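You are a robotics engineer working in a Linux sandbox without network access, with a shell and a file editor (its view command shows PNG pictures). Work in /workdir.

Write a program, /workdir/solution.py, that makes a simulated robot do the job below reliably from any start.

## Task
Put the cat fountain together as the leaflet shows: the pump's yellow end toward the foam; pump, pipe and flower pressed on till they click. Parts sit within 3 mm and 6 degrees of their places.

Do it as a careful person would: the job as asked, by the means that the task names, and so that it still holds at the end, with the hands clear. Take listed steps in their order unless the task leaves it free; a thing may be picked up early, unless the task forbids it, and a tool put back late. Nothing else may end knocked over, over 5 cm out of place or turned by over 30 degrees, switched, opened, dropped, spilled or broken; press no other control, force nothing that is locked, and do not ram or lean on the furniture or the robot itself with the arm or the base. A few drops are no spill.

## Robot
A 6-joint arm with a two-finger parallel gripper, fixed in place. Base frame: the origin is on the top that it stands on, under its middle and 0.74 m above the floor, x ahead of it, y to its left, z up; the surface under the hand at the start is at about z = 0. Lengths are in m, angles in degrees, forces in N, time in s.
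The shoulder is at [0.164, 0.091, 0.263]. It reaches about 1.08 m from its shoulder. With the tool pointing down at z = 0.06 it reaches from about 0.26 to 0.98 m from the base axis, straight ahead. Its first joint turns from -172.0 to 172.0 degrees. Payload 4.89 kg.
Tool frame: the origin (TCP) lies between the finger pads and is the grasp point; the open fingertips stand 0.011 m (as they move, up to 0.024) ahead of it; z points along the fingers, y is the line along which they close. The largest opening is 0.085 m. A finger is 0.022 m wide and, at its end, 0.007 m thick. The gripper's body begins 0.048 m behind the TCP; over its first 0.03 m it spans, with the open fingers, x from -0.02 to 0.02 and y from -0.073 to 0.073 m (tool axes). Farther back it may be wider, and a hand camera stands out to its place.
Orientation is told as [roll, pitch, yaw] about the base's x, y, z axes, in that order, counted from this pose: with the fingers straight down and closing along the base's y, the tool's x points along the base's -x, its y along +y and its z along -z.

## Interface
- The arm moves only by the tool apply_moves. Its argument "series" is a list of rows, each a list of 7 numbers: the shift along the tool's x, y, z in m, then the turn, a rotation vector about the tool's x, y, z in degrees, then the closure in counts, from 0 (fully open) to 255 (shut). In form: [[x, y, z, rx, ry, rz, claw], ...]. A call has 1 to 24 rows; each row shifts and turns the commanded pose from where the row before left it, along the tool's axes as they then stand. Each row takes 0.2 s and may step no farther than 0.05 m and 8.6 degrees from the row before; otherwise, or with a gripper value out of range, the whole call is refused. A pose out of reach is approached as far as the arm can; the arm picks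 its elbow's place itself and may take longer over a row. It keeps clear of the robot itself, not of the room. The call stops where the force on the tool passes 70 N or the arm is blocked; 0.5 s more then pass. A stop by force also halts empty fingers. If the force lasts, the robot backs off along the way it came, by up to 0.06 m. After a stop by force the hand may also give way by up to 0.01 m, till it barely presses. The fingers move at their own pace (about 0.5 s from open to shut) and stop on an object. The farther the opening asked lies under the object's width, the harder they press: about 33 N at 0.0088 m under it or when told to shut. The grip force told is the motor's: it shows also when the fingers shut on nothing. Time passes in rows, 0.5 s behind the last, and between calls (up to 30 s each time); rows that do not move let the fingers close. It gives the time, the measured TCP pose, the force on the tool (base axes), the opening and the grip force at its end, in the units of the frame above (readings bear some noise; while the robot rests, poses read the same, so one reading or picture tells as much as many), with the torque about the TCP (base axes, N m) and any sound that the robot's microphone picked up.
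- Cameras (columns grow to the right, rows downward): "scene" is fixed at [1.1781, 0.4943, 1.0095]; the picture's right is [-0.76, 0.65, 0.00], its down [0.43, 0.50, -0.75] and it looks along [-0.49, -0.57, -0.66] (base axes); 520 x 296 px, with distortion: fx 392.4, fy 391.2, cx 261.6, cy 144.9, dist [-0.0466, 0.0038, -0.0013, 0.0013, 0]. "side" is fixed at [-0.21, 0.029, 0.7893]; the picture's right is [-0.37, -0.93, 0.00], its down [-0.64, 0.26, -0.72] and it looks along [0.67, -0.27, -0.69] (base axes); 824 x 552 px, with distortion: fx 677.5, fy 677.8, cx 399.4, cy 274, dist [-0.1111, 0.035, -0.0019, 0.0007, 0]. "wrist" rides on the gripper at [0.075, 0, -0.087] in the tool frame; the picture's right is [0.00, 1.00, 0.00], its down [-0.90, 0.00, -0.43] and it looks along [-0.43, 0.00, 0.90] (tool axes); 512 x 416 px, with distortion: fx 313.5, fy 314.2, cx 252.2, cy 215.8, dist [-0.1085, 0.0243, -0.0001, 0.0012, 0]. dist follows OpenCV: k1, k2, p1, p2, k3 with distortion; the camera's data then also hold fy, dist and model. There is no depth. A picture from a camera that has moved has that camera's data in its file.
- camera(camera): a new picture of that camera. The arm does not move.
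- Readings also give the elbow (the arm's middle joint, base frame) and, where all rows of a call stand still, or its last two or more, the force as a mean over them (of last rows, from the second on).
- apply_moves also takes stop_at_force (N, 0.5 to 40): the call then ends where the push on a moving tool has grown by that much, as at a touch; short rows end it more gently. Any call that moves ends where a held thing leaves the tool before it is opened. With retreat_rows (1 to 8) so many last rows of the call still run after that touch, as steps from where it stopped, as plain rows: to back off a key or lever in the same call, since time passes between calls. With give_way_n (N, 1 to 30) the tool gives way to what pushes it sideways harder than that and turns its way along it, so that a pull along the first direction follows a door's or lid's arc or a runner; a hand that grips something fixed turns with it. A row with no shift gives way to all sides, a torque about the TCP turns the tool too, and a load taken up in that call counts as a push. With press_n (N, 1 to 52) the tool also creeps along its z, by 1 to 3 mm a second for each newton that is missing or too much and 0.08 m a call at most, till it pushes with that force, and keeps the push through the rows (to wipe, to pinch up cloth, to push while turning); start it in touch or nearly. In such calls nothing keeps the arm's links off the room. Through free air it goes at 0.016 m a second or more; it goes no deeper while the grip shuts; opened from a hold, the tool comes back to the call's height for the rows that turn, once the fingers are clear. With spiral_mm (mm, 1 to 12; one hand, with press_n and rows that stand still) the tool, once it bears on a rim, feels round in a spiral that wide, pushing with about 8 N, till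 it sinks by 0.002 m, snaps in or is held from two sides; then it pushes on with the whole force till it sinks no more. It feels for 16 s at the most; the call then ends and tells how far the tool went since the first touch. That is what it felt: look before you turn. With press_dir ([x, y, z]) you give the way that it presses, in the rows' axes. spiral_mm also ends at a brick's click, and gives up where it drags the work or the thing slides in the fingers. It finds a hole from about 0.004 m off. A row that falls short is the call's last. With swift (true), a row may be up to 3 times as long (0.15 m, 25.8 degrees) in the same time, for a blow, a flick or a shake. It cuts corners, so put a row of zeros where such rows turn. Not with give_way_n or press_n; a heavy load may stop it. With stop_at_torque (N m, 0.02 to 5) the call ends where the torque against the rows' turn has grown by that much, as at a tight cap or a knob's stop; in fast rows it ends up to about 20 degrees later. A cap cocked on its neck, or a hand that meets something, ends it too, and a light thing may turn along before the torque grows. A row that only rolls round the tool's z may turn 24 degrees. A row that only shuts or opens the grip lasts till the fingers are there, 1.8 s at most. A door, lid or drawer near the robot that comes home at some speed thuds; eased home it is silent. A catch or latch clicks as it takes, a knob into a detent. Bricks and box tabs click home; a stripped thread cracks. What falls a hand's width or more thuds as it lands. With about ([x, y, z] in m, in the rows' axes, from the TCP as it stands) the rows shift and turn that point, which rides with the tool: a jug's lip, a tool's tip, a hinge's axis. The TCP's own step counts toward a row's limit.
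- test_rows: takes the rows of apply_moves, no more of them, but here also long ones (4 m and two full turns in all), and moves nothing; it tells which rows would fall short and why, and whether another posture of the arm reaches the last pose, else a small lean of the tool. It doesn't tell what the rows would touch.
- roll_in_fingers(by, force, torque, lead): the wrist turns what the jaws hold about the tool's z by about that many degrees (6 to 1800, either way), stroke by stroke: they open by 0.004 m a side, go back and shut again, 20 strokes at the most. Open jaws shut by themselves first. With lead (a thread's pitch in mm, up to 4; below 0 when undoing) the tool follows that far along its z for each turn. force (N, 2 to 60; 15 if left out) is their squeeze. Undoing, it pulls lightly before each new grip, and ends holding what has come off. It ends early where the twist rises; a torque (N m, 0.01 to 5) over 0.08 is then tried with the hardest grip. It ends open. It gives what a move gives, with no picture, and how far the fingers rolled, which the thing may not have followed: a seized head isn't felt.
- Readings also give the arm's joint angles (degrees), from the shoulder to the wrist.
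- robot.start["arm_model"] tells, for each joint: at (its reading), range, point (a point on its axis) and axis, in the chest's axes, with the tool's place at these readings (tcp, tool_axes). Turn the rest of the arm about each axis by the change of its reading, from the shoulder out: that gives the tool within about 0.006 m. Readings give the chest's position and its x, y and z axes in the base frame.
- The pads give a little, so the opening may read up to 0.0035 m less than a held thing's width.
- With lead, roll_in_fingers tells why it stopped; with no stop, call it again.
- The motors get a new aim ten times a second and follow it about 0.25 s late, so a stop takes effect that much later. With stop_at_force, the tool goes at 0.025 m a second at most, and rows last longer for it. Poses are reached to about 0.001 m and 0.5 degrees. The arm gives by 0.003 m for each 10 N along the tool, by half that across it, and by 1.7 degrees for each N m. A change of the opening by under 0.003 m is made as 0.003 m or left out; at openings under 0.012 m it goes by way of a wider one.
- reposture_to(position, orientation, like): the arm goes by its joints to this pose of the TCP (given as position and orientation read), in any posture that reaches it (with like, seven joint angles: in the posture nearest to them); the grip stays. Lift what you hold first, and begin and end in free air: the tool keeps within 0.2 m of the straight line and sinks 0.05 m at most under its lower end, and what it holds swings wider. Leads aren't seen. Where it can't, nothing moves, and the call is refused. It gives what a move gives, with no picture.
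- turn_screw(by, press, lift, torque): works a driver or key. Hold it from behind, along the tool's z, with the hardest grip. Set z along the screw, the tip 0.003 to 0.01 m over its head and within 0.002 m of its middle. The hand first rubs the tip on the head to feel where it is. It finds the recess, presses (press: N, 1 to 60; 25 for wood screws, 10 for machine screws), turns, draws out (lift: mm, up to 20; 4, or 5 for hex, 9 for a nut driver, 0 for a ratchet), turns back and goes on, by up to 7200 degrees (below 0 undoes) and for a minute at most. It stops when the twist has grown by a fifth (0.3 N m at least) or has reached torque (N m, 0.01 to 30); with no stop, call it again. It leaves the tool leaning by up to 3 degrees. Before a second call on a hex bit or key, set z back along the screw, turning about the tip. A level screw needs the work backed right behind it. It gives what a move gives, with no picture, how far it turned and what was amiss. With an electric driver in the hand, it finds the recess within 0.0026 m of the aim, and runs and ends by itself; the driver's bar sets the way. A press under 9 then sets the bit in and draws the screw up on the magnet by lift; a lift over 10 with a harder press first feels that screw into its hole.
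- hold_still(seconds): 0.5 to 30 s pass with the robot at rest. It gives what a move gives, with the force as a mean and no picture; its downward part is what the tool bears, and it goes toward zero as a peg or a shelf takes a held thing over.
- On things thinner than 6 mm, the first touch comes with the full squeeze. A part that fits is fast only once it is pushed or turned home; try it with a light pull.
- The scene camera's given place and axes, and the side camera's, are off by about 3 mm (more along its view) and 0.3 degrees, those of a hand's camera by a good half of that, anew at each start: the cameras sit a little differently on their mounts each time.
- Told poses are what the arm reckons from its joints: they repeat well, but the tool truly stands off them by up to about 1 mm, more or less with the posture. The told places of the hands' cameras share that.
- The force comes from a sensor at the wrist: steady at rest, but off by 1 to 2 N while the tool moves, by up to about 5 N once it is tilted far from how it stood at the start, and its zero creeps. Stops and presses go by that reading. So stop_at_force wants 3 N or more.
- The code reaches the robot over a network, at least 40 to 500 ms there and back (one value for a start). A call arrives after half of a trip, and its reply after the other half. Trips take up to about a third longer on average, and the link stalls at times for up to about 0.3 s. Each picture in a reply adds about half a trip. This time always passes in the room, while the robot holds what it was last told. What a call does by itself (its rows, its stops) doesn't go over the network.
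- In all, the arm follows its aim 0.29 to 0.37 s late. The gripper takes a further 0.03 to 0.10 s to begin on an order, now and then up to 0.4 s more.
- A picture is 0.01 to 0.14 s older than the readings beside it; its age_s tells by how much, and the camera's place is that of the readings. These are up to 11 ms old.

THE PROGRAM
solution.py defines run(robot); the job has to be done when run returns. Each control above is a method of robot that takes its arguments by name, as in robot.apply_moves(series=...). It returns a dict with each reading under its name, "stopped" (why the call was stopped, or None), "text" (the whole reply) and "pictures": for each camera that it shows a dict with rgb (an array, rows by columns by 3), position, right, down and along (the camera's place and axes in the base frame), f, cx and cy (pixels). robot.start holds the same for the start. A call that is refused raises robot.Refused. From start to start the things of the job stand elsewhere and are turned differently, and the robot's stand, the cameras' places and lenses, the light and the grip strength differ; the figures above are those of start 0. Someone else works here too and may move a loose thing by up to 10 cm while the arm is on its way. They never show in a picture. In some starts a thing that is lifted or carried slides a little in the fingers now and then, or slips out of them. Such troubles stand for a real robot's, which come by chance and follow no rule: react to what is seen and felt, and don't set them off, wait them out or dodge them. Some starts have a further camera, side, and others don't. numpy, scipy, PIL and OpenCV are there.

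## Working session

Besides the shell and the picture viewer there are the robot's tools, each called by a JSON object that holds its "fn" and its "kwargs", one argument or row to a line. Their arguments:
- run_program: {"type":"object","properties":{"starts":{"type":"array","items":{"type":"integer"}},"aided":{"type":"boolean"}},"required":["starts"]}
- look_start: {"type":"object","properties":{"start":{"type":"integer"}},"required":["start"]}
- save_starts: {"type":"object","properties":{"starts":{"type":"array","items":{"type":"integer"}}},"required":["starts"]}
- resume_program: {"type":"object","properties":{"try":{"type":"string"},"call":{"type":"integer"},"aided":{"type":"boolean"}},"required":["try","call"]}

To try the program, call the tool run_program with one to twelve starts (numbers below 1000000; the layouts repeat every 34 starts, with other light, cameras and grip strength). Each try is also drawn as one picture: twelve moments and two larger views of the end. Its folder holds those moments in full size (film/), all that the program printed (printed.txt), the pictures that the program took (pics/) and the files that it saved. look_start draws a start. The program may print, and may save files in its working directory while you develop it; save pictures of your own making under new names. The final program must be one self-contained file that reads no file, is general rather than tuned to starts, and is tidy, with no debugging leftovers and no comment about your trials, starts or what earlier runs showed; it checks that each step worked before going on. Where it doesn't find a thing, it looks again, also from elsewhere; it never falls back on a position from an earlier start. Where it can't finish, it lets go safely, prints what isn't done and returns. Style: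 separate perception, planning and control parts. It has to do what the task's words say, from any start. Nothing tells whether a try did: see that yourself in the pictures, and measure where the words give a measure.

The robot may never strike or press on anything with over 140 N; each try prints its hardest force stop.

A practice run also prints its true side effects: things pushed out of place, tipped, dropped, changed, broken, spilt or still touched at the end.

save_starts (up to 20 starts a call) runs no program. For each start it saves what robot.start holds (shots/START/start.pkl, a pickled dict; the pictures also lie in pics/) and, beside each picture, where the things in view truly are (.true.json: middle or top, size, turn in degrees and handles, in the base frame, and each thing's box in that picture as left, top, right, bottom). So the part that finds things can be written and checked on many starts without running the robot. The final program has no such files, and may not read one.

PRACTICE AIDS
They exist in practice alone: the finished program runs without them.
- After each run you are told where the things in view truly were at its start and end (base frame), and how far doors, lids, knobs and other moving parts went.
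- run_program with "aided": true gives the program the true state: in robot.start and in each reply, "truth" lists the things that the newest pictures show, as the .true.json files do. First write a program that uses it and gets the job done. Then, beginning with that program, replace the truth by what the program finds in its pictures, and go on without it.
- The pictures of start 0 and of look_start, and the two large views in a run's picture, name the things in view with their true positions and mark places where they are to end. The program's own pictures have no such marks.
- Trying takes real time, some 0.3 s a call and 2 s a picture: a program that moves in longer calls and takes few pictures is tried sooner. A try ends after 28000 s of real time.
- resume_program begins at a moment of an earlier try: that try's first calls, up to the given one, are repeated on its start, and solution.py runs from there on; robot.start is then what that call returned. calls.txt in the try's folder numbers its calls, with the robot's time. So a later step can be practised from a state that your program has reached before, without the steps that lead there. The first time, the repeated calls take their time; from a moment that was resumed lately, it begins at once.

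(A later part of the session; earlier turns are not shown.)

```bash
cd /workdir/dev && cat src/a9_job.py; cat crop.py vw.py show.sh brief.sh build.py
```

```text
# ======================================================================================
# Control: the job
# ======================================================================================

class Job:
    """Fetches and fits the parts one after the other, and mends what goes wrong."""

    ATTEMPTS = 10
    SEATED = 0.0032  # a part that touches higher than this over its seat bears on a rim
    OFFSETS = np.vstack([np.zeros((2, 2)), circle(0.001, 4), circle(0.002, 4)])

    def __init__(self, robot):
        self.arm = Arm(robot)
        self.scout = Scout(robot, self.arm)
        self.room = None
        self.done = []
        self.grasp = None      # the tool in the held part's frame, as last known for sure
        self.origin = None     # where the part in work was last on the table
        self.banned = []       # tool poses that the arm did not get to

    def assemble(self):
        self.arm.set_opening(WIDEST, wait=False)
        self.scout.find_room()
        self.room = self.scout.room
        self.persist("bowl", self.scout.measure_bowl)
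        self.persist("parts", lambda: self.scout.search(self.room.bowl.pose[:3, 3], 0.5))
        for step in STEPS:
            self.origin, self.banned = self.room.bowl.pose, []
            self.persist(step.name, lambda: self.fit(step))
            if step.kind.knob:
                self.persist(step.name, lambda: self.press_home(step))
            self.done.append(step.name)

    def persist(self, name, action):
        for _ in range(self.ATTEMPTS):
            try:
                return action()
            except Setback as setback:
                print(f"{name}: {setback}")
                self.recover()
        raise Setback(f"gave up on the {name}")

    def fit(self, step):
        """Brings a step's part to its seat, by way of stopovers where that is needed."""
        for _ in range(4):
            if step.name in self.room.seated:
                return
            thing = self.locate(step.kind)
            transfer, direct = plan_transfer(self.room, thing, step, self.banned)
            if transfer is None:
                self.banned = []
                self.room.loose.remove(thing)
                raise Setback("there is no way to take the part there")
            log("PLAN", step.name, direct, transfer.cost, tilt(thing.pose @ transfer.hold.tool), tilt(transfer.target @ transfer.hold.tool))  #dev
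            self.take(thing, transfer)
            if direct:
                return self.insert(step, transfer.target)
            self.put_down(transfer.target)
        raise Setback("the part does not come to lie as it should")

    def locate(self, kind):
        """The nearest part of a kind. If none is found, the whole table is looked over afresh."""
        room = self.room
        if kind in room.missing():
            self.scout.search(self.origin[:3, 3], 0.15, kind)
        if not any(thing.kind is kind for thing in room.loose):
            room.loose = []
            self.scout.search(self.origin[:3, 3], 0.5)
        things = [thing for thing in room.loose if thing.kind is kind]
        if not things:
            raise Setback("the part was not found")
        return min(things, key=lambda thing: distance(thing.pose, self.origin))

    # Taking a part

    def take(self, thing, transfer):
        arm, scout, room, hold = self.arm, self.scout, self.room, transfer.hold
        self.origin, rise = thing.pose, rise_from(room, thing)
        arm.set_opening(transfer.opening, wait=False)
        space, pick = scout.space(), thing.pose @ hold.tool
        back = next((back for back in (0.11, 0.08, 0.06) if space.least_clearance(
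            pick @ shift(z=-back), pick @ shift(z=-BACK_OFF)) > 0.002), BACK_OFF)
        self.banned.append(pick)
        scout.travel(pick @ shift(z=-back))
        self.banned.pop()
        scout.confirm(thing)
        for _ in range(3):
            arm.move(thing.pose @ hold.tool @ shift(z=-BACK_OFF))
            if scout.confirm(thing):
                break
        self.origin, pick = thing.pose, thing.pose @ hold.tool
        arm.move(pick @ shift(z=0.005 - BACK_OFF))
        if arm.feel(pick, 6.0, 0.005):
            arm.move(pick @ shift(z=-BACK_OFF))
            self.banned.append(pick)
            raise Setback("the fingers met something")
        arm.set_opening(0.62 * hold.width if thing.kind.soft else 0.0)
        log("gripped", arm.opening, hold.width, arm.grip_force)  #dev
        if not self.grips(thing.kind, hold):
            arm.set_opening(transfer.opening)
            arm.move(pick @ shift(z=-BACK_OFF))
            raise Setback("the fingers did not close on the part")
        room.loose.remove(thing)
        miss = inverse(pick) @ arm.tool
        self.grasp = hold.tool @ shift(miss[0, 3], 0.0, miss[2, 3]) @ turn(Y, rotation_vector(miss)[1])
        room.held, room.hold = thing, hold._replace(tool=self.grasp)
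        arm.follow(plan_lift(scout.space(), arm.aim, rise))
        self.check_hold()

    def grips(self, kind, hold):
        if kind.soft:
            return self.arm.opening > self.arm.asked_opening() + 0.0008
        return abs(self.arm.opening - hold.width + 0.001) < 0.004

    def check_hold(self):
        """Measures the part in the fingers and gives the picture; it is a setback if the part is gone."""
        room, view = self.room, self.scout.shoot()
        found, slid = measure_held(view, room, view.tool @ inverse(self.grasp))
        if slid or found.score < 0.25:
            self.arm.wait()
        if not self.grips(room.held.kind, room.hold):
            self.origin = room.held.pose
            self.abandon()
            raise Setback("the part has left the fingers")
        if found.score >= 0.25:
            room.held.pose = found.pose
            room.hold = room.hold._replace(tool=inverse(found.pose) @ view.tool)
            self.grasp = room.hold.tool if slid else self.grasp
        return view

    def abandon(self):
        """Gives up the held part. What is still between the fingers is first lowered on to what is beneath it."""
        arm, room = self.arm, self.room
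        room.held = None
        if arm.opening > arm.asked_opening() + 0.002:
            for _ in range(8):
                if arm.feel(raised(arm.aim, -0.04)):
                    break
            arm.set_opening(arm.opening + 0.012)
        arm.move(arm.aim @ shift(z=-BACK_OFF))

    # Putting it down

    def let_go(self, opening):
        arm, room, thing = self.arm, self.room, self.room.held
        thing.pose = arm.tool @ inverse(room.hold.tool)
        arm.set_opening(opening)
        room.held = None
        return thing

    def put_down(self, place):
        """Leaves the held part on the table, at this place if it can be, else at a free one nearby."""
        arm, room, kind = self.arm, self.room, self.room.held.kind
        sites = stopovers(kind, kind.rests_like(place)[0], place, room.obstacles(), room.spots())
        if room.has_space_for(Thing(kind, place)):
            sites.insert(0, Site(kind, place, room.obstacles(), spares=(0.012, 0.007)))
        place, opening = plan_release(room.hold, sites)
        if place is None:
            raise Setback("there is no place to put the part down")
        self.scout.travel(lifted(place @ room.hold.tool))
        self.check_hold()
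        arm.move(raised(place, 0.008) @ room.hold.tool)
        arm.feel(raised(place, -0.004) @ room.hold.tool, 4.0, 0.002)
        thing = self.let_go(opening)
        thing.pose = self.origin = place
        room.loose.append(thing)
        arm.move(arm.aim @ shift(z=-BACK_OFF), 0.015)

    def insert(self, step, planned):
        """Carries the held part over its seat, feeds it in, lets go and looks at the result."""
        arm, room, kind = self.arm, self.room, step.kind
        variant = inverse(room.seat(step)) @ planned
        hover = hover_height(kind, planned)
        self.scout.travel(plan_peek(self.scout.space(), kind, raised(planned, hover) @ room.hold.tool))
        self.check_both()
        arm.move(raised(room.seat(step) @ variant, hover) @ room.hold.tool)
        for offset in self.OFFSETS:
            arm.move(raised(room.seat(step) @ variant, kind.entry + 0.008) @ room.hold.tool)
            self.check_both()
            seat = room.seat(step) @ variant
            _, opening = plan_release(room.hold, [seat_site(room, step, seat, room.obstacles())])
            if opening is None:
                raise Setback("the part cannot go in as it is held")
            clicks = arm.clicks
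            if self.feed(kind, seat @ shift(*offset)):
                break
        else:
            raise Setback("the part does not go in")
        if kind.knob and arm.clicks == clicks and tilt(arm.aim) < 15:
            arm.press_till_click(38.0, 0.004)
        thing = self.let_go(opening)
        thing.clicked = arm.clicks > clicks
        room.loose.append(thing)
        arm.move(arm.aim @ shift(z=-BACK_OFF), 0.015)
        self.inspect(step, thing)

    def check_both(self):
        """Measures the held part and the bowl in one picture."""
        if not self.scout.track_fountain(self.check_hold()):
            raise Setback("the bowl has been moved")

    def feed(self, kind, seat):
        """Lowers the held part till it touches; tells whether it went in. If not, it is raised again."""
        arm, hold = self.arm, self.room.hold
        arm.move(raised(seat, kind.entry + 0.003) @ hold.tool)
        for force in (3.5,) if kind.soft else (4.0, 9.0):
            touched = arm.feel(raised(seat, -0.006) @ hold.tool, force, 0.001 if kind.soft else 0.002)
            error = inverse(seat) @ arm.tool @ inverse(hold.tool)
            log("touch", kind.name, error[:3, 3] * 1e3, rotation_vector(error), arm.force, touched)  #dev
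            if touched and error[2, 3] < self.SEATED:
                return True
        arm.move(raised(seat, kind.entry + 0.008) @ hold.tool, 0.01)
        return False

    def inspect(self, step, thing):
        """Looks at a part that was left in the bowl, and records it as seated if it is."""
        arm, room = self.arm, self.room
        if self.scout.space().least_clearance(arm.aim, raised(arm.aim, 0.04)) > 0.002:
            arm.move(raised(arm.aim, 0.04))
        view = self.scout.shoot()
        flat, askew = measure_placed(view, room, thing, nearest_variant(step.kind, room.seat(step), thing.pose))
        room.loose.remove(thing)
        room.seated[step.name], thing.pose = thing, flat.pose
        self.scout.track_fountain(view)
        thing.pose = nearest_variant(step.kind, flat.pose, room.bowl.pose)
        log("CHECK", step.name, *[x for f in (flat, askew) for e in [inverse(nearest_variant(step.kind, room.bowl.pose @ step.seat, f.pose)) @ f.pose] for x in (e[:3, 3] * 1e3, rotation_vector(e), f.score)], thing.clicked)  #dev
        sits = any(found.score > max(0.25, 0.7 * askew.score) and room.is_seat(step, found.pose)
                   for found in (flat, askew))
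        if not sits and not thing.clicked:
            del room.seated[step.name]
            thing.pose = askew.pose
            room.loose.append(thing)
            raise Setback("the part does not sit right")

    def press_home(self, step):
        """Presses on a part that has not clicked yet with the shut fingertips."""
        arm, thing = self.arm, self.room.seated[step.name]
        if thing.clicked:
            return
        tool = plan_press(self.room, thing)
        if tool is None:
            raise Setback("the fingertips cannot get at the part")
        self.scout.travel(raised(tool, 0.03))
        arm.set_opening(0.0)
        clicks = arm.clicks
        arm.move(raised(tool, 0.008))
        if arm.feel(raised(tool, -0.006)) and arm.clicks == clicks:
            log("top", (arm.tool[2, 3] - tool[2, 3]) * 1e3)  #dev
            arm.press_till_click(45.0, 0.005)
        thing.clicked = arm.clicks > clicks
        if thing.clicked and step.base:
            thing.pose = nearest_variant(step.kind, self.room.seat(step), thing.pose)
        arm.move(raised(tool, 0.03), 0.01)
        arm.set_opening(0.05, wait=False)
        self.scout.review_fountain()
        if not thing.clicked:
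            raise Setback("the part has not clicked")

    # After a setback

    def recover(self):
        """Gets the hand empty and clear again."""
        for _ in range(4):
            try:
                if self.room.held:
                    self.check_hold()
                    rise = rise_from(self.room, self.room.held)
                    if rise:
                        self.arm.move(raised(self.arm.aim, rise), 0.01)
                    self.put_down(self.origin)
                    self.scout.review_fountain()
                if self.scout.space().clearance(self.arm.aim) < 0.01:
                    self.arm.move(self.arm.aim @ shift(z=-0.03))
                return
            except Setback as setback:
                print(f"then: {setback}")
        raise Setback("the hand could not be freed")

    def finish(self):
        """Lets go of what is still held, low over whatever is beneath it, and draws the hand back."""
        arm = self.arm
        try:
            if self.room and self.room.held:
                self.abandon()
            if self.room and self.scout.space().least_clearance(arm.aim, raised(arm.aim, 0.08)) > 0:
                arm.move(raised(arm.aim, 0.08))
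        except Setback as setback:
            print(f"drawing back: {setback}")


def run(robot):
    job = Job(robot)
    try:
        job.assemble()
    except (Setback, robot.Refused) as reason:
        print(f"Stopped: {reason}")
    job.finish()
    undone = [step.name for step in STEPS if step.name not in job.done]
    print("Not done: " + ", ".join(undone) if undone else "The fountain is put together.")
import sys; A=sys.argv; sys.argv=['x']
exec(open('/workdir/dev/vw.py').read().split("if __name__")[0])
f=float(A[1]); box=tuple(map(int,A[2].split(','))); ims=[]
for a in A[3:]:
    run,n=a.split(':'); bare=n.endswith('b'); n=int(n.rstrip('b'))
    v,r,d=loadv(run,n); im=overlay(v,r,[] if bare else r.fountain()+r.loose+([r.held] if r.held else []),f,box)
    cv2.putText(im,f"{run} {n} {d['label']}"[:34],(5,18),0,.55,(255,255,0),2); ims.append(im)
save('a',grid(ims,max(1,int(1600/ims[0].shape[1]))))
import lib,sys,glob,pickle; exec(lib.source()); exec(open('/workdir/dev/devhooks.py').read())
from vis import gam,grid,save
K={k.name:k for k in (BOWL,PUMP,FOAM,PIPE,HOLDER,FILTER,DISH,FLOWER,LEAFLET)}
def loadv(run,n):
    d=pickle.load(open(glob.glob(f'/workdir/runs/{run.replace("_","_start")}{"" if "_" in run else "*"}/v{n:03d}.pkl')[0],'rb'))
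    v=View(dict(d['picture'],rgb=cv2.imdecode(d['png'],1)),d['tool'],d['opening']); v.camera=v.told@d['mount']
    r=Room(Thing(BOWL,d['bowl']),Thing(LEAFLET,d['leaflet'])); r.loose=[Thing(K[k],p) for k,p in d['loose']]; r.seated={n:Thing(K[k],p) for n,k,p in d['seated']}
    r.held=d['held'] and Thing(K[d['held'][0]],d['held'][1]); DEV['truth']=d['truth']; r.hold=d['hold'] and Hold(*d['hold'])
    return v,r,d
def overlay(v,r,things,f=1.5,box=None,g=0.7):
    im=cv2.resize(gam(v.rgb,g),None,fx=f,fy=f,interpolation=cv2.INTER_CUBIC)
    for t in things:
        place=inverse(v.camera)@t.pose; i,p=t.kind.shape.visible(place,v.blockers(r.screens(t)))
        for u in v.pixels(moved(place,p)):
            if np.abs(u).max()<2000: cv2.circle(im,tuple(np.rint(((u+0.5)*f-0.5)*8).astype(int)),7,(255,0,0) if t is not r.held else (255,0,255),-1,cv2.LINE_AA,3)
    if box: im=im[int(box[1]*f):int(box[3]*f),int(box[0]*f):int(box[2]*f)]
    return np.ascontiguousarray(im)
if __name__=='__main__':
    ims=[]; f=float(sys.argv[2])
    for n in map(int,sys.argv[3:]):
        v,r,d=loadv(sys.argv[1],n); im=overlay(v,r,r.fountain()+r.loose+([r.held] if r.held else []),f)
        cv2.putText(im,f"{n} {d['label']}",(5,18),0,.6,(255,255,0),2); ims.append(im)
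    save('a',grid(ims,max(1,int(1600/(512*f)))))
#!/bin/bash
# show.sh 009_37
sed -e 's/np.float64//g' -e "s/stopped in row [0-9]*: the force on the tool changed by as much as was asked;.*/TOUCH/" /workdir/runs/${1/_/_start}/log.txt | awk '/\] view /{v=$3; next} {if(v){printf "v%s ",v; v=""} print}'
#!/bin/bash
for d in /workdir/runs/$1*; do echo "== $(basename $d)"; sed -e 's/np.float64//g' $d/log.txt | grep -E "${2:-^[^[]|CHECK|slid|snap|mount|landmarks|left the tool|thud|top }" | cut -c1-170; done
import sys,re,lib
src=lib.source()
if 'final' in sys.argv:
    src=''.join(l for l in src.splitlines(True) if not l.rstrip().endswith('#dev'))
else:
    src+=open('/workdir/dev/devhooks.py').read()
    for a in sys.argv[1:]: src+=open(a).read()
compile(src,'solution.py','exec')
open('/workdir/solution.py','w').write(src); print(len(src.splitlines()),'lines')
```

```bash
cd /workdir/dev && ./show.sh 011_34 | cut -c1-220 | head -70; echo ======; ./show.sh 011_35 | cut -c1-220 | head -40
```

```text
[0] landmarks 0.54 0.83 -3.4,-13.0,-0
v1 [8] bowl [0.75, 0.55, 0.52, 0.36] 0.6,-2.5,1
v2 [14] bowl [0.59, 0.44, 0.34, 0.26] -0.7,1.8,1
v3 [20] bowl [0.78, 0.55, 0.55, 0.41] 3.8,1.3,1
[20] mount [ 1.14  1.58 -1.14] [-0.19 -0.02  0.09] [(0.7684574555911433), (0.5193435288978776)] 1.1,0.2,1
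v4 [23] leaflet [-7.81  1.76  0.43] 0.87 38
[23] spot [('dish', 0.57, '2.1,-0.2,0'), ('pump', 0.76, '1.0,0.2,-1'), ('pipe', 0.29, '305.6,95.3,-3'), ('pipe', 0.26, '285.5,105.5,-179'), ('foam', 0.83, '2.7,-1.3,2')]
[23] missing ['pipe', 'holder', 'filter', 'filter', 'flower']
v5 [31] leaflet [ 2.01 -1.31 -0.03] 0.76 104
[31] spot [('flower', 0.77, '0.8,-0.2,1'), ('filter', 0.81, '0.8,0.1,0'), ('filter', 0.8, '0.3,-0.3,-0'), ('pipe', 0.32, '289.5,61.2,-84'), ('pipe', 0.3, '222.9,129.7,6'), ('pipe', 0.28, '140.5,15.8,94'), ('pipe', 0.27, 
[31] missing []
[31] PLAN pump True 0.2 0.02 0.0
v6 [46] lying pump 0.15 -0.4,1.0,0 1.59
pump: the part is not where it was seen
v7 [50] spot [('pump', 0.66, '-0.2,0.3,0'), ('pump', 0.51, '-13.6,-4.2,-90'), ('pump', 0.51, '13.8,3.8,90'), ('pump', 0.43, '16.4,-0.9,89'), ('pump', 0.43, '-12.2,-8.6,-91'), ('pump', 0.37, '6.2,-18.0,1'), ('pump', 0.37,
[50] missing []
[50] PLAN pump False 2.05 0.0 0.0
v8 [72] lying pump 0.57 -15.1,-4.1,-89 1.5
v9 [74] lying pump 0.66 0.6,0.7,0 24.47
pump: the part has been moved
[74] PLAN pump True 0.2 0.02 0.0
v10 [79] lying pump 0.27 -2.4,12.8,-180 27.28
pump: the part has been moved
[79] PLAN pump False 2.23 0.02 0.0
v11 [102] lying pump 0.17 -12.2,-13.8,-90 28.42
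pump: the part is not where it was seen
v12 [105] spot [('pump', 0.73, '0.3,-0.2,-0'), ('pump', 0.59, '15.1,-0.7,90'), ('pump', 0.58, '5.6,-18.0,0'), ('pump', 0.53, '-13.7,-4.0,-90'), ('pump', 0.53, '13.8,3.9,90'), ('pump', 0.51, '-13.7,-9.2,-89'), ('pump', 0.
[105] missing []
[105] PLAN pump False 2.06 0.02 0.0
v13 [128] lying pump 0.62 0.5,0.4,1 28.18
pump: the part has been moved
[128] PLAN pump True 0.2 0.02 0.0
v14 [134] lying pump 0.2 5.5,-14.2,1 28.62
pump: the part is not where it was seen
v15 [138] spot [('pump', 0.67, '0.1,0.2,-0'), ('pump', 0.54, '-13.4,-4.1,-90'), ('pump', 0.53, '14.1,3.8,90'), ('pump', 0.42, '16.7,-1.0,89'), ('pump', 0.42, '-12.0,-8.5,-91'), ('pump', 0.37, '6.6,-18.0,0'), ('pump', 0.3
[138] missing []
[138] PLAN pump False 2.05 0.0 0.0
v16 [162] lying pump 0.57 -15.0,-4.0,-89 1.65
v17 [164] lying pump 0.65 0.4,0.5,0 24.29
pump: the part has been moved
[164] PLAN pump True 0.2 0.03 0.0
v18 [170] lying pump 0.25 -2.3,12.5,-180 27.27
pump: the part is not where it was seen
v19 [173] spot [('pump', 0.67, '0.1,0.2,0'), ('pump', 0.53, '-13.4,-4.2,-90'), ('pump', 0.53, '14.1,3.8,90'), ('pump', 0.44, '-11.9,-8.6,-91'), ('pump', 0.43, '16.7,-0.9,89'), ('pump', 0.38, '-2.2,10.1,-179'), ('pump', 0
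[173] missing []
[173] PLAN pump False 2.05 0.0 0.0
v20 [195] lying pump 0.55 -15.0,-4.2,-89 1.62
v21 [197] lying pump 0.52 -16.3,-4.5,-90 1.27
[203] gripped 0.05 0.05 31.6
v22 [205] held pump fast [0.69 0.16 0.36] [-0.08 -0.11  0.09] [0.72 0.77 0.79]
v23 [208] held pump slid [-0.49 -0.58  1.63] [-0.15 -0.14  0.12] [0.58 0.66 0.69]
[214]    > TOUCH
[216] PLAN pump False 2.96 55.0 35.0
v24 [221] lying pump 0.67 -6.3,-13.2,-90 1.58
v25 [224] lying pump 0.56 -6.4,-13.5,-90 0.34
[230] gripped 0.05 0.05 31.7
v26 [232] held pump fast [ 0.76 -0.28 -0.05] [-0.04  0.07  0.17] [0.43 0.53 0.57]
v27 [239] held pump fast [-0.08 -0.1  -0.15] [-0.05 -0.11 -0.35] [0.51 0.53 0.61]
[243]    > TOUCH
[245] PLAN pump True 0.03 0.0 0.0
v28 [249] lying pump 0.51 -0.4,-5.7,1 4.49
v29 [252] lying pump 0.64 -9.1,-17.2,91 22.77
pump: the part has been moved
[252] PLAN pump False 2.96 55.01 35.0
v30 [260] lying pump 0.76 -10.2,-17.6,91 1.21
v31 [262] lying pump 0.69 -10.5,-17.5,90 0.39
[268] gripped 0.05 0.05 31.3
v32 [270] held pump fast [0.08 0.49 0.06] [ 0.03  0.05 -0.04] [0.71 0.71 0.72]
v33 [277] held pump fast [-0.32  0.59  0.05] [-0.02  0.04  0.26] [0.75 0.75 0.76]
[281]    > TOUCH
======
[0] landmarks 0.54 0.63 -3.4,9.1,-1
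v1 [9] bowl [0.68, 0.45, 0.43, 0.33] 0.4,-0.4,0
v2 [14] bowl [0.49, 0.35, 0.3, 0.21] 0.5,-1.9,-0
v3 [20] bowl [0.67, 0.52, 0.43] -1.2,-1.1,0
[20] mount [ 0.62 -0.98 -3.96] [-0.04  0.   -0.03] [(0.8184158345099314), (0.5923412446070876)] -0.3,-1.2,0
v4 [23] leaflet [ 1.34 -3.97 -0.36] 0.7 77
[23] spot [('dish', 0.71, '-0.3,-1.4,0'), ('filter', 0.43, '3.3,-0.7,5'), ('filter', 0.31, '-0.2,-1.5,0'), ('pump', 0.63, '0.1,-1.4,0'), ('foam', 0.74, '0.0,-1.8,-3')]
[23] missing ['pipe', 'holder', 'filter', 'flower']
v5 [31] leaflet [-5.41  0.06  0.09] 0.72 105
[31] spot [('flower', 0.8, '-0.3,-1.4,-0'), ('filter', 0.83, '0.1,-1.1,0'), ('pipe', 0.49, '2.0,-0.3,2'), ('pipe', 0.37, '11.7,-11.3,2'), ('pipe', 0.34, '0.6,-3.1,-176'), ('holder', 0.67, '-0.4,-0.6,-0'), ('holder', 0.47
[31] missing []
[31] PLAN pump True 0.17 0.01 0.0
v6 [41] lying pump 0.31 -0.2,-0.9,0 0.62
v7 [44] lying pump 0.28 28.0,24.9,-180 38.18
pump: the part has been moved
[44] PLAN pump True 0.07 0.01 0.0
v8 [53] lying pump 0.67 -0.1,-1.2,0 38.33
pump: the part has been moved
[53] PLAN pump True 0.17 0.02 0.0
v9 [60] lying pump 0.31 -0.1,-1.0,0 0.13
v10 [63] lying pump 0.27 27.4,24.5,-179 37.6
pump: the part has been moved
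[63] PLAN pump True 0.07 0.01 0.0
v11 [72] lying pump 0.63 -0.3,-1.2,1 37.85
pump: the part has been moved
[72] PLAN pump True 0.17 0.02 0.0
v12 [79] lying pump 0.32 -0.3,-1.0,0 0.22
v13 [82] lying pump 0.28 27.8,24.7,-180 38.17
pump: the part has been moved
[82] PLAN pump True 0.07 0.01 0.0
v14 [91] lying pump 0.67 -0.0,-0.8,0 37.75
pump: the part has been moved
[91] PLAN pump True 0.17 0.03 0.0
v15 [98] lying pump 0.31 -0.2,-1.0,0 0.25
v16 [101] lying pump 0.28 27.7,25.0,-180 38.03
pump: the part has been moved
[101] PLAN pump True 0.07 0.01 0.0
v17 [110] lying pump 0.69 0.0,-1.2,1 38.06
pump: the part has been moved
[110] PLAN pump True 0.17 0.0 0.0
```

```bash
cd /workdir/dev && python3 crop.py 1.0 0,0,512,416 011_34:6 011_34:10 011_34:14 011_35:6 011_35:7 011_42:35
```

```text
(no output)
```

View /workdir/dev/a.png

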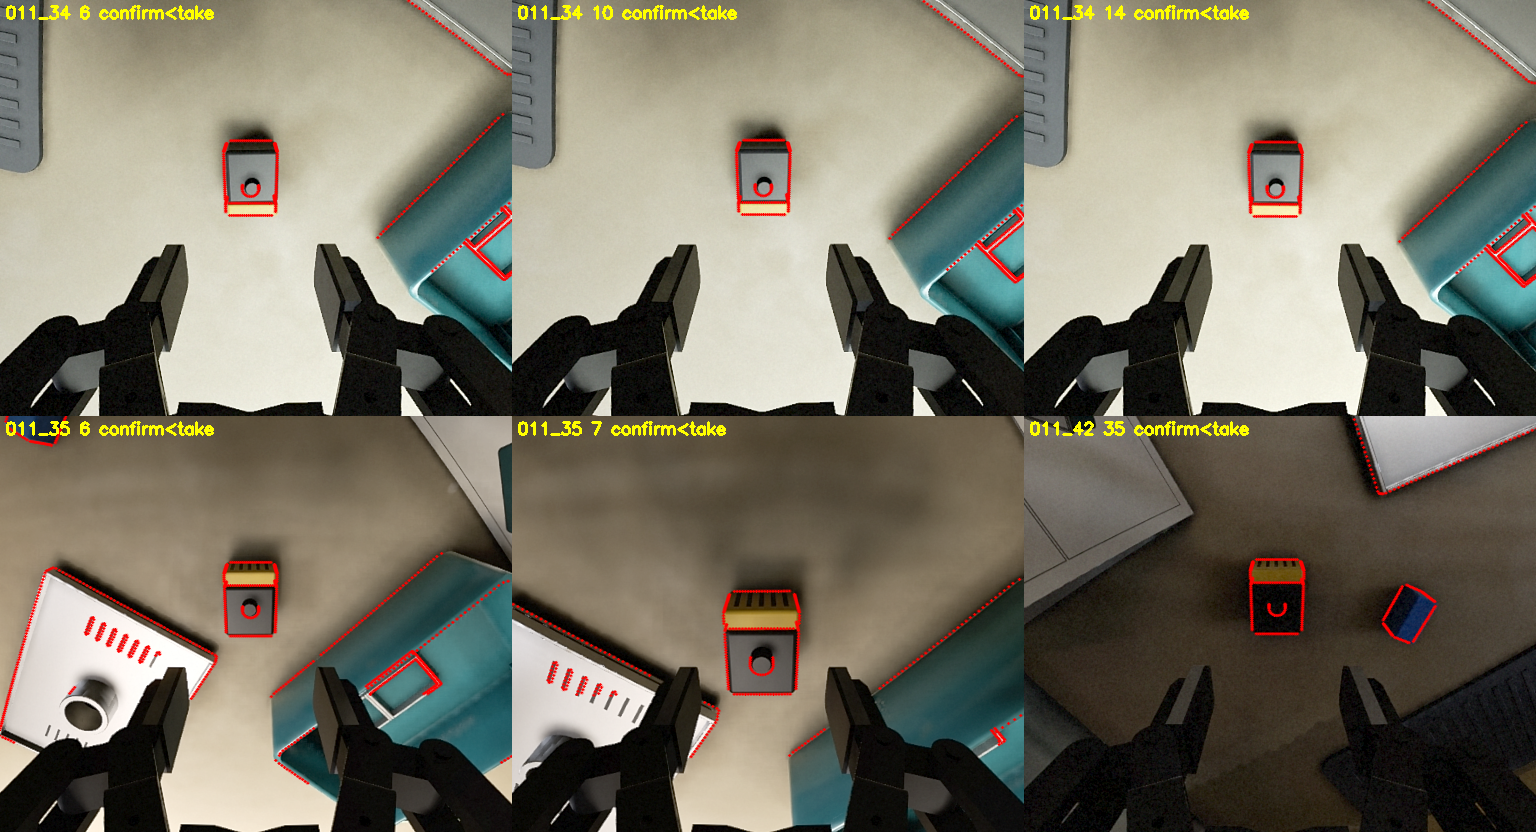

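```bash
cd /workdir/dev && cat devhooks.py | head -80; cat t_spot.py; ls /workdir/runs | awk -F_ '{print $1}' | uniq -c; du -sh /workdir/runs; ls
```

```text
# ---- dev hooks
import pickle, time
np.set_printoptions(suppress=True, precision=2, linewidth=200)
NAMES={'fountain bowl':'bowl','fountain pump':'pump','foam strainer':'foam','riser pipe':'pipe','filter holder':'holder','carbon filter':'filter','drinking dish':'dish','flower spout':'flower'}
DEV = dict(truth={}, n=0, t=0.0)
def log(*a):
    _print(f"[{DEV['t']:.0f}]", *[round(float(x), 2) if isinstance(x, (float, np.floating)) else x for x in a], flush=True, file=DEV.get('file'))
import builtins; _print = builtins.print
def note_truth(reply):
    T = reply.get('truth') or []
    T = T.get('things', []) if isinstance(T, dict) else T
    for t in T:
        if t.get('name') in NAMES:
            L = DEV['truth'].setdefault(NAMES[t['name']], [])
            L.insert(0, t); del L[(6 if t['name'] == 'carbon filter' else 1):]
def log_reply(arm, reply):
    DEV['t'] = reply.get('time_s', 0.0); note_truth(reply)
    known = ('time_s', 'position', 'orientation', 'contact_force', 'ft_torque', 'grip_width', 'finger_force', 'joint', 'elbow', 'chest', 'mean force', 'truth')
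    extra = [l for l in reply.get('text', '').split('\n') if l.strip() and not l.startswith(known)]
    if extra and DEV['t']: log('   >', ' / '.join(extra)[:420].replace("the commanded pose now lies on the row's line, as far along as the tool got", ''))
def off_truth(kind, where):
    L = DEV['truth'].get(kind.name)
    if not L: return None
    c = moved(where, (0, 0, {'pipe': .0375}.get(kind.name, 0.0)))
    t = min(L, key=lambda t: np.linalg.norm(c[:2] - t['centre'][:2]))
    yaw = heading(where[:2, 2] if abs(where[2, 2]) < .5 else where[:2, 0])
    return '%.1f,%.1f,%.0f' % (*((c[:2] - t['centre'][:2]) * 1e3), wrap(yaw - t['yaw'], 360 if abs(where[2, 2]) < .5 else kind.period))
def log_view(job, picture, view):
    import sys; label = sys._getframe(2).f_code.co_name + "<" + sys._getframe(3).f_code.co_name
    DEV['n'] += 1; r = job.room or Room(Thing(BOWL, shift(9)), Thing(LEAFLET, shift(9)))
    pickle.dump(dict(picture={k: v for k, v in picture.items() if k != 'rgb'}, png=cv2.imencode('.png', picture['rgb'])[1], tool=view.tool, opening=view.opening, mount=job.mount_error, label=label,
        bowl=r.bowl.pose, leaflet=r.leaflet.pose, loose=[(t.kind.name, t.pose) for t in r.loose], seated=[(n, t.kind.name, t.pose) for n, t in r.seated.items()],
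        held=r.held and (r.held.kind.name, r.held.pose), hold=r.hold and tuple(r.hold), truth={k: list(v) for k, v in DEV['truth'].items()}), open('v%03d.pkl' % DEV['n'], 'wb'))
    log('view', DEV['n'], label)
class Spy:
    def __init__(s, robot): s.r = robot
    def __getattr__(s, name): return getattr(s.r, name)
    def camera(s, **k):
        d = s.r.camera(**k); note_truth(d); return d
_run = run
def run(robot):
    global print
    DEV['file'] = open('log.txt', 'w')
    def print(*a): _print(*a); _print(*a, file=DEV['file'], flush=True)
    _run(Spy(robot))
import sys,glob,json; A=sys.argv; sys.argv=['x']
exec(open('/workdir/dev/vw.py').read().split("if __name__")[0])
KS=[K[k] for k in A.pop(1).split(",")]
for pat in A[1:]:
  for path in sorted(glob.glob('/workdir/runs/'+pat.replace('_','_start')+'*')):
    run=path.split('/')[-1].replace('_start','_'); print('==',run); lv=[]; leaf=None
    for n in range(1,16):
        v,r,d=loadv(run,n)
        if 'search' not in d['label']:
            if n>4: break
            continue
        r.loose=[]
        if leaf is not None: r.leaflet.pose=leaf
        _l=log; log=lambda *a:None
        if share_seen(v, LEAFLET.shape, r.leaflet.pose)>.1: lv.append(v); leaf=r.leaflet.pose=measure_leaflet(lv,r)
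        c=v.camera; point=c[:3,3]+c[:3,2]*(0.03-c[2,3])/c[2,2]
        DEV['truth']=loadv(run,15)[2]['truth'] if 0 else d['truth']
        S=spot_parts(v,r,KS,point); log=_l; good={}; bad={}
        for s,t in S:
            o=off_truth(t.kind,t.pose); e=np.hypot(*map(float,o.split(',')[:2])) if o else 999
            D=good if e<8 else bad
            if D is bad and not r.has_space_for(t): continue
            D[t.kind.name]=max(D.get(t.kind.name,0),round(float(s),2))
        print(n,'TRUE',good,'false',{k:s for k,s in bad.items() if s>.6*K[k].plain})
      1 002
      1 004
      1 005
      1 006
      1 007
      1 008
      4 009
      3 010
      6 011
731M	/workdir/runs
a.png
b.png
ba.py
ba2.py
brief.sh
build.py
c.png
common.py
crop.py
d.png
devhooks.py
exl.py
explore_lib.py
kin.py
lay.py
layouts.txt
leaflets.pkl
lib.py
m2.py
move.txt
move1.txt
proto_models.py
rect.py
selfcol.py
sheet0.png
sheet1.png
sheet2.png
show.sh
slides.py
src
src_v1
sub.py
t_col.py
t_dbg.py
t_find.py
t_held.py
t_hue.py
t_leaf.py
t_leaf2.py
t_pipe.py
t_plan.py
t_pole.py
t_self.py
t_slips.py
t_spot.py
t_stand.py
t_true_hold.py
tumble.txt
tumble1.txt
vis.py
vw.py
```

```bash
cd /workdir/dev && ./show.sh 011_42 | cut -c1-200 | sed -n '1,200p' | grep -vE "leaflet|missing" | head -150
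```

```text
[0] landmarks 0.46 0.73 12.1,6.2,0
v1 [7] bowl [0.65, 0.51, 0.5, 0.36] 1.1,-0.3,-1
v2 [13] bowl [0.75, 0.55, 0.5] 0.3,-0.9,-0
v3 [17] bowl [0.67, 0.54, 0.5] 0.6,0.1,-0
[17] mount [-0.32 -1.01 -1.75] [-0.12  0.07 -0.06] [(0.7668190912869536), (0.5610898264223245)] 0.7,-0.3,-0
[20] spot [('dish', 0.29, '200.7,-426.8,-71'), ('filter', 0.72, '0.3,-0.3,-0'), ('pipe', 0.45, '1.2,-0.7,1'), ('pipe', 0.31, '-1.9,1.8,177'), ('pipe', 0.28, '-46.3,-160.9,-60'), ('pipe', 0.27, '-160.5
v5 [29] spot [('dish', 0.61, '1.8,-1.2,-0'), ('foam', 0.76, '1.3,-0.3,-0')]
[40] spot [('flower', 0.58, '1.5,-0.6,-1'), ('filter', 0.76, '1.7,-1.7,0'), ('filter', 0.73, '1.0,-1.0,-0'), ('pipe', 0.43, '0.8,-1.9,-0'), ('pipe', 0.3, '0.3,-1.4,180')]
v7 [48] spot [('dish', 0.36, '205.1,-457.8,-72'), ('pipe', 0.28, '-214.8,-114.9,116'), ('pipe', 0.28, '-136.7,-65.7,34'), ('pipe', 0.24, '-51.7,-129.2,-159'), ('holder', 0.68, '-0.4,-1.4,0')]
[58] spot [('filter', 0.29, '-0.4,-1.2,-1'), ('foam', 0.6, '0.2,-0.7,-2')]
v9 [69] spot [('dish', 0.29, '-0.8,-2.9,0'), ('foam', 0.34, '-247.8,-514.7,11')]
[79] spot [('dish', 0.34, '0.9,-2.6,0'), ('flower', 0.53, '1.2,-2.6,-1'), ('filter', 0.28, '-0.3,-1.3,-0'), ('pump', 0.26, '2.0,-1.3,-2'), ('foam', 0.4, '3.5,-2.9,11')]
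v11 [91] spot [('foam', 0.28, '-862.3,-470.2,-49'), ('foam', 0.27, '-848.7,-461.9,-50'), ('foam', 0.26, '-836.5,-454.5,-50'), ('foam', 0.23, '-824.8,-448.1,-51')]
v12 [100] spot [('dish', 0.34, '209.2,-445.3,-74'), ('pipe', 0.26, '-160.4,-39.2,1'), ('foam', 0.28, '107.1,-529.4,-15'), ('holder', 0.69, '0.6,-0.9,0'), ('holder', 0.36, '-89.6,66.6,0')]
[106] spot [('dish', 0.75, '0.9,-0.0,-0'), ('foam', 0.47, '0.4,0.3,-2')]
v14 [112] spot [('dish', 0.31, '111.4,-353.3,-72'), ('filter', 0.81, '-0.1,0.5,0'), ('filter', 0.81, '1.5,-0.8,0'), ('pump', 0.24, '166.0,-431.6,39'), ('pipe', 0.4, '0.6,-1.0,-1'), ('pipe', 0.27, '0.0
v15 [120] spot [('holder', 0.39, '1.2,-0.2,0')]
v16 [129] spot []
v17 [139] spot [('flower', 0.4, '0.8,-1.8,-1'), ('filter', 0.38, '-0.3,-0.5,0'), ('pump', 0.28, '200.5,-372.6,129')]
v18 [147] spot [('pump', 0.26, '1.4,-0.3,-1'), ('foam', 0.58, '-0.2,-0.4,-2')]
v19 [156] spot []
v20 [162] spot [('pump', 0.23, '683.8,-754.1,-12'), ('holder', 0.59, '0.4,-0.9,0')]
v21 [171] spot []
v22 [178] spot [('flower', 0.65, '0.1,-0.1,-0')]
v23 [191] spot [('pipe', 0.34, '-983.5,381.5,-70'), ('foam', 0.3, '-280.7,-103.5,-36')]
v24 [202] spot []
v25 [207] spot [('flower', 0.66, '0.3,-0.8,-1'), ('filter', 0.36, '1.3,-1.6,1')]
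v26 [214] spot []
v27 [218] spot []
v28 [225] spot []
v29 [230] spot []
v30 [238] spot []
v31 [244] spot [('pump', 0.26, '592.1,-554.5,-148'), ('pump', 0.24, '571.0,-552.3,118')]
v32 [250] spot [('pump', 0.34, '16.5,-3.7,-91'), ('pump', 0.31, '0.7,7.1,-2'), ('pump', 0.3, '5.5,-19.5,-180'), ('pump', 0.29, '-0.4,7.4,1'), ('pump', 0.26, '15.5,1.1,-91'), ('pump', 0.25, '1.6,0.2,-0
[250] PLAN pump False 2.85 54.98 35.0
v33 [263] lying pump 0.22 -26.2,-0.2,89 42.86
pump: the part is not where it was seen
v34 [269] spot [('pump', 0.38, '1.1,0.7,-1'), ('pump', 0.38, '-2.1,18.4,-2'), ('pump', 0.38, '15.1,3.1,-92'), ('pump', 0.37, '14.0,6.9,-91'), ('pump', 0.37, '-17.5,1.4,89'), ('pump', 0.36, '-13.2,-1.6
[269] PLAN pump True 0.2 0.02 0.0
v35 [273] lying pump 0.35 1.4,0.6,-1 0.31
v36 [276] lying pump 0.3 1.2,0.2,-0 0.49
[283] gripped 0.04 0.04 28.3
v37 [284] held pump fast [-0.19  0.16 -0.13] [0.01 0.54 0.09] [0.6  0.59 0.62]
v38 [293] held pump fast [-0.35 -0.25 -0.03] [0.01 0.39 0.04] [0.62 0.6  0.6 ]
[293] fountain [-0.06  0.21  0.03 -0.07] 0.57 351 0.5,-0.3,-0
v39 [296] held pump fast [-0.12 -0.06 -0.01] [0.02 0.44 0.01] [0.65 0.62 0.64]
[296] fountain [ 0.61 -0.44  0.41 -0.  ] 0.42 181 1.1,0.1,-0
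[299]    > TOUCH
[299] touch pump [-0.12  0.13  1.15] [-0.08 -0.03  0.01] [-0.2 -0.1 -0.5] True
[300] push [-1.2  0.1  4.8] 0.2
[301] push [-2.7  1.4 11.8] 0.3
[302] push [-3.   1.6 14.3] 0.4
[303]    > heard: snap
[303] push [-5.9  2.8 18.4] 1.4
v40 [308] fountain [-0.37  0.13 -0.25 -0.05] 0.51 536 0.9,-0.2,-0
[308] CHECK pump [-0.4   0.23  0.  ] [0.   0.   0.24] 0.67 [0.57 1.08 0.11] [ 1.77 -2.03 -0.13] 0.71 True
[308] PLAN foam True 0.07 0.01 0.0
v41 [313] lying foam 0.76 0.0,-0.4,-1 1.26
v42 [315] lying foam 0.79 -4.4,0.5,1 19.73
foam: the part has been moved
[315] PLAN foam True 0.07 0.01 0.0
v43 [317] lying foam 0.71 0.7,-0.9,0 80.22
foam: the part has been moved
[317] PLAN foam True 0.05 0.01 0.0
v44 [320] lying foam 0.74 -0.3,-0.6,-0 1.04
v45 [322] lying foam 0.65 -0.1,-0.7,-1 0.28
[327] gripped 0.03 0.04 11.9
v46 [329] held foam fast [ 0.02 -0.75  0.05] [ 0.01 -0.03 -0.05] [0.59 0.6  0.63]
v47 [333] held foam fast [ 0.33 -0.23  0.11] [ 0.01 -0.09 -0.01] [0.73 0.8  0.8 ]
[333] fountain [ 0.1   0.18 -0.23 -0.05] 0.54 429 0.7,-0.0,-1
v48 [336] held foam fast [ 0.   -0.05  0.01] [ 0.   -0.01 -0.01] [0.62 0.61 0.62]
[336] fountain [ 0.32 -0.08  0.09  0.31] 0.41 297 1.0,0.2,-0
[339]    > TOUCH
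[339] touch foam [0.71 0.11 6.26] [-0.2   0.03  0.12] [-0.4 -0.3 -0.4] True
v49 [341] held foam fast [-0.13 -0.19 -0.  ] [ 0.01 -0.02 -0.01] [0.59 0.59 0.6 ]
[341] fountain [-0.17  0.02  0.01  0.2 ] 0.42 294 0.9,0.1,-0
[346]    > TOUCH
[346] touch foam [-0.21 -0.2  -0.33] [0.21 0.14 0.12] [-0.1 -0.1  0.2] True
v50 [349] fountain [-0.18 -0.16  0.01 -0.01] 0.53 586 0.9,-0.1,-0
[349] CHECK foam [-0.17 -0.15  0.  ] [0.   0.   0.25] 0.65 [-7.21 -0.18  0.78] [ 0.23 16.55  0.45] 0.86 False
[349] PLAN pipe True 2.61 50.0 42.6
v51 [354] lying pipe 0.59 0.5,-1.0,0 0.3
v52 [356] lying pipe 0.56 0.5,-0.8,0 0.23
[361] gripped 0.02 0.02 28.6
v53 [362] held pipe fast [ 0.1  -0.37 -0.06] [ 0.01  0.14 -0.12] [0.58 0.59 0.6 ]
v54 [367] held pipe fast [-0.57 -0.19 -0.04] [ 0.04 -0.07  0.02] [0.55 0.55 0.59]
[367] fountain [-0.56 -0.54 -0.07 -0.17] 0.48 493 1.1,-0.9,-0
v55 [370] held pipe fast [-0.24 -0.54 -0.04] [ 0.11 -0.04  0.06] [0.45 0.46 0.49]
[370] fountain [ 0.24  0.35  0.01 -0.17] 0.43 518 0.9,-0.5,-0
[373]    > TOUCH
[373] touch pipe [ 0.24 -0.06  1.68] [ 0.19 -0.25 -0.13] [ 0.6 -2.4  4.1] True
v56 [377] fountain [-0.49 -0.25 -0.06 -0.17] 0.49 761 0.9,-1.1,-1
[377] CHECK pipe [ 1.32 -0.63  0.  ] [0.   0.   0.05] 0.59 [-0.19 -0.63  1.53] [ 0.01 -0.04 -0.14] 0.63 False
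[384]    > TOUCH
[384] top 1.51
[386] push [-0.8  0.1  5.3] 0.1
[387] push [-0.4  0.2 10.6] 0.3
[388]    > heard: snap
[388] push [-0.7  0.6 14.3] 1.3
v57 [392] fountain [0.84 0.07 0.09 0.15] 0.67 616 1.3,-0.3,-0
[392] PLAN filter holder True 0.12 0.02 0.0
v58 [396] lying holder 0.81 0.5,-0.9,0 0.72
v59 [398] lying holder 0.81 0.3,-1.3,0 0.56
[404] gripped 0.03 0.03 28.7
v60 [406] held holder fast [ 0.13 -0.37  0.24] [-0.1  -0.12 -0.18] [0.82 0.82 0.82]
v61 [410] held holder fast [ 0.2  -0.33  0.03] [-0.11 -0.08 -0.14] [0.76 0.76 0.76]
[410] fountain [-0.52  0.29  0.02 -0.04] 0.79 76 0.8,-0.6,-0
v62 [412] held holder fast [ 0.17 -0.22  0.33] [-0.16 -0.13 -0.15] [0.76 0.77 0.77]
[412] fountain [ 0.46 -0.51  0.01  0.02] 0.69 168 1.4,-0.4,-0
[417]    > TOUCH
[417] touch holder [ 0.03  0.88 18.43] [-0.05  0.04 -0.34] [-1.1  0.2 -2. ] True
[419]    > TOUCH
[419] touch holder [ 0.21  0.97 15.73] [-0.05  0.04 -0.34] [-0.9 -0.5  0.5] True
v63 [422] held holder fast [ 0.38 -0.42  0.37] [-0.02 -1.42 -0.41] [0.75 0.76 0.76]
[422] fountain [-0.39 -2.7  -0.1   0.  ] 0.55 166 0.6,-1.0,-1
[425]    > TOUCH
[425] touch holder [-0.2   0.16 52.5 ] [ 0.25 -0.13  0.21] [-0.1 -0.2  0.6] True
[426]    > TOUCH
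[426] touch holder [-0.2   0.16 52.  ] [ 0.25 -0.13  0.21] [-0.3  0.2 -1.4] True
v64 [428] held holder fast [ 0.18 -0.24  0.09] [-0.18  0.42 -0.35] [0.76 0.77 0.77]
[428] fountain [0.44 0.63 0.01 0.01] 0.74 167 0.3,-0.3,-1
[432]    > TOUCH
[432] touch holder [ 0.46  0.07 54.86] [-0.01 -0.17 -0.05] [-0.1  0.8  0.3] True
[433]    > TOUCH
[433] touch holder [ 0.51 -0.02 54.86] [-0.01 -0.17 -0.05] [-0.3  0.1  0.1] True
v65 [435] held holder fast [ 0.22 -0.4   0.11] [-0.07  0.44 -0.39] [0.76 0.77 0.77]
[435] fountain [ 0.06 -0.44  0.02  0.02] 0.67 168 0.7,-0.5,-0
[441]    > TOUCH
[441] touch holder [-0.18 -0.88  0.44] [ 0.01 -0.07 -0.04] [-0.3  0.   0.8] True
v66 [445] fountain [ 0.08 -0.12  0.    0.15] 0.68 1277 0.8,-0.5,-0
[445] CHECK filter holder [-0.56  0.06  0.  ] [0.   0.   0.02] 0.77 [-0.69  0.14  0.58] [-0.45 -0.37  0.09] 0.79 False
[445] PLAN first filter True 0.32 0.01 0.0
v67 [450] lying filter 0.82 0.5,-0.3,-0 0.96
v68 [452] lying filter 0.74 0.4,-0.5,-0 0.36
[457] gripped 0.04 0.04 28.7
v69 [459] held filter fast [ 0.38 -0.19 -0.19] [-0.01 -0.14  0.3 ] [0.71 0.72 0.72]
v70 [463] held filter fast [-0.19 -0.34 -0.18] [ 0.01 -0.19  0.35] [0.74 0.74 0.74]
[463] fountain [-0.18  0.42 -0.    0.2 ] 0.65 683 0.4,-0.5,-0
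v71 [465] held filter fast [ 0.32 -0.15 -0.04] [ 0.   -0.14  0.33] [0.75 0.75 0.75]
[465] fountain [ 0.35  0.31 -0.01  0.21] 0.64 598 0.3,0.0,-0
[470]    > TOUCH
[470] touch filter [-0.34 -0.78  0.12] [-0.13  0.2   0.15] [-0.1  0.4  0.2] True
v72 [473] fountain [ 0.1  -0.47  0.05  0.18] 0.68 1187 0.7,-0.1,-0
[473] CHECK first filter [-0.64 -0.91  0.  ] [0.   0.   0.02] 0.78 [-0.71 -1.05 -0.16] [-0.49  0.34 -0.01] 0.78 False
[473] PLAN second filter True 0.34 0.01 0.0
v73 [479] lying filter 0.82 0.9,-0.3,0 0.79
v74 [481] lying filter 0.78 0.7,-0.4,0 0.35
[486] gripped 0.04 0.04 28.9
v75 [488] held filter fast [ 0.34  0.21 -0.02] [-0.01 -0.2   0.27] [0.73 0.73 0.74]
v76 [492] held filter fast [ 0.01 -0.39  0.02] [ 0.01 -0.98  0.01] [0.65 0.73 0.77]
```

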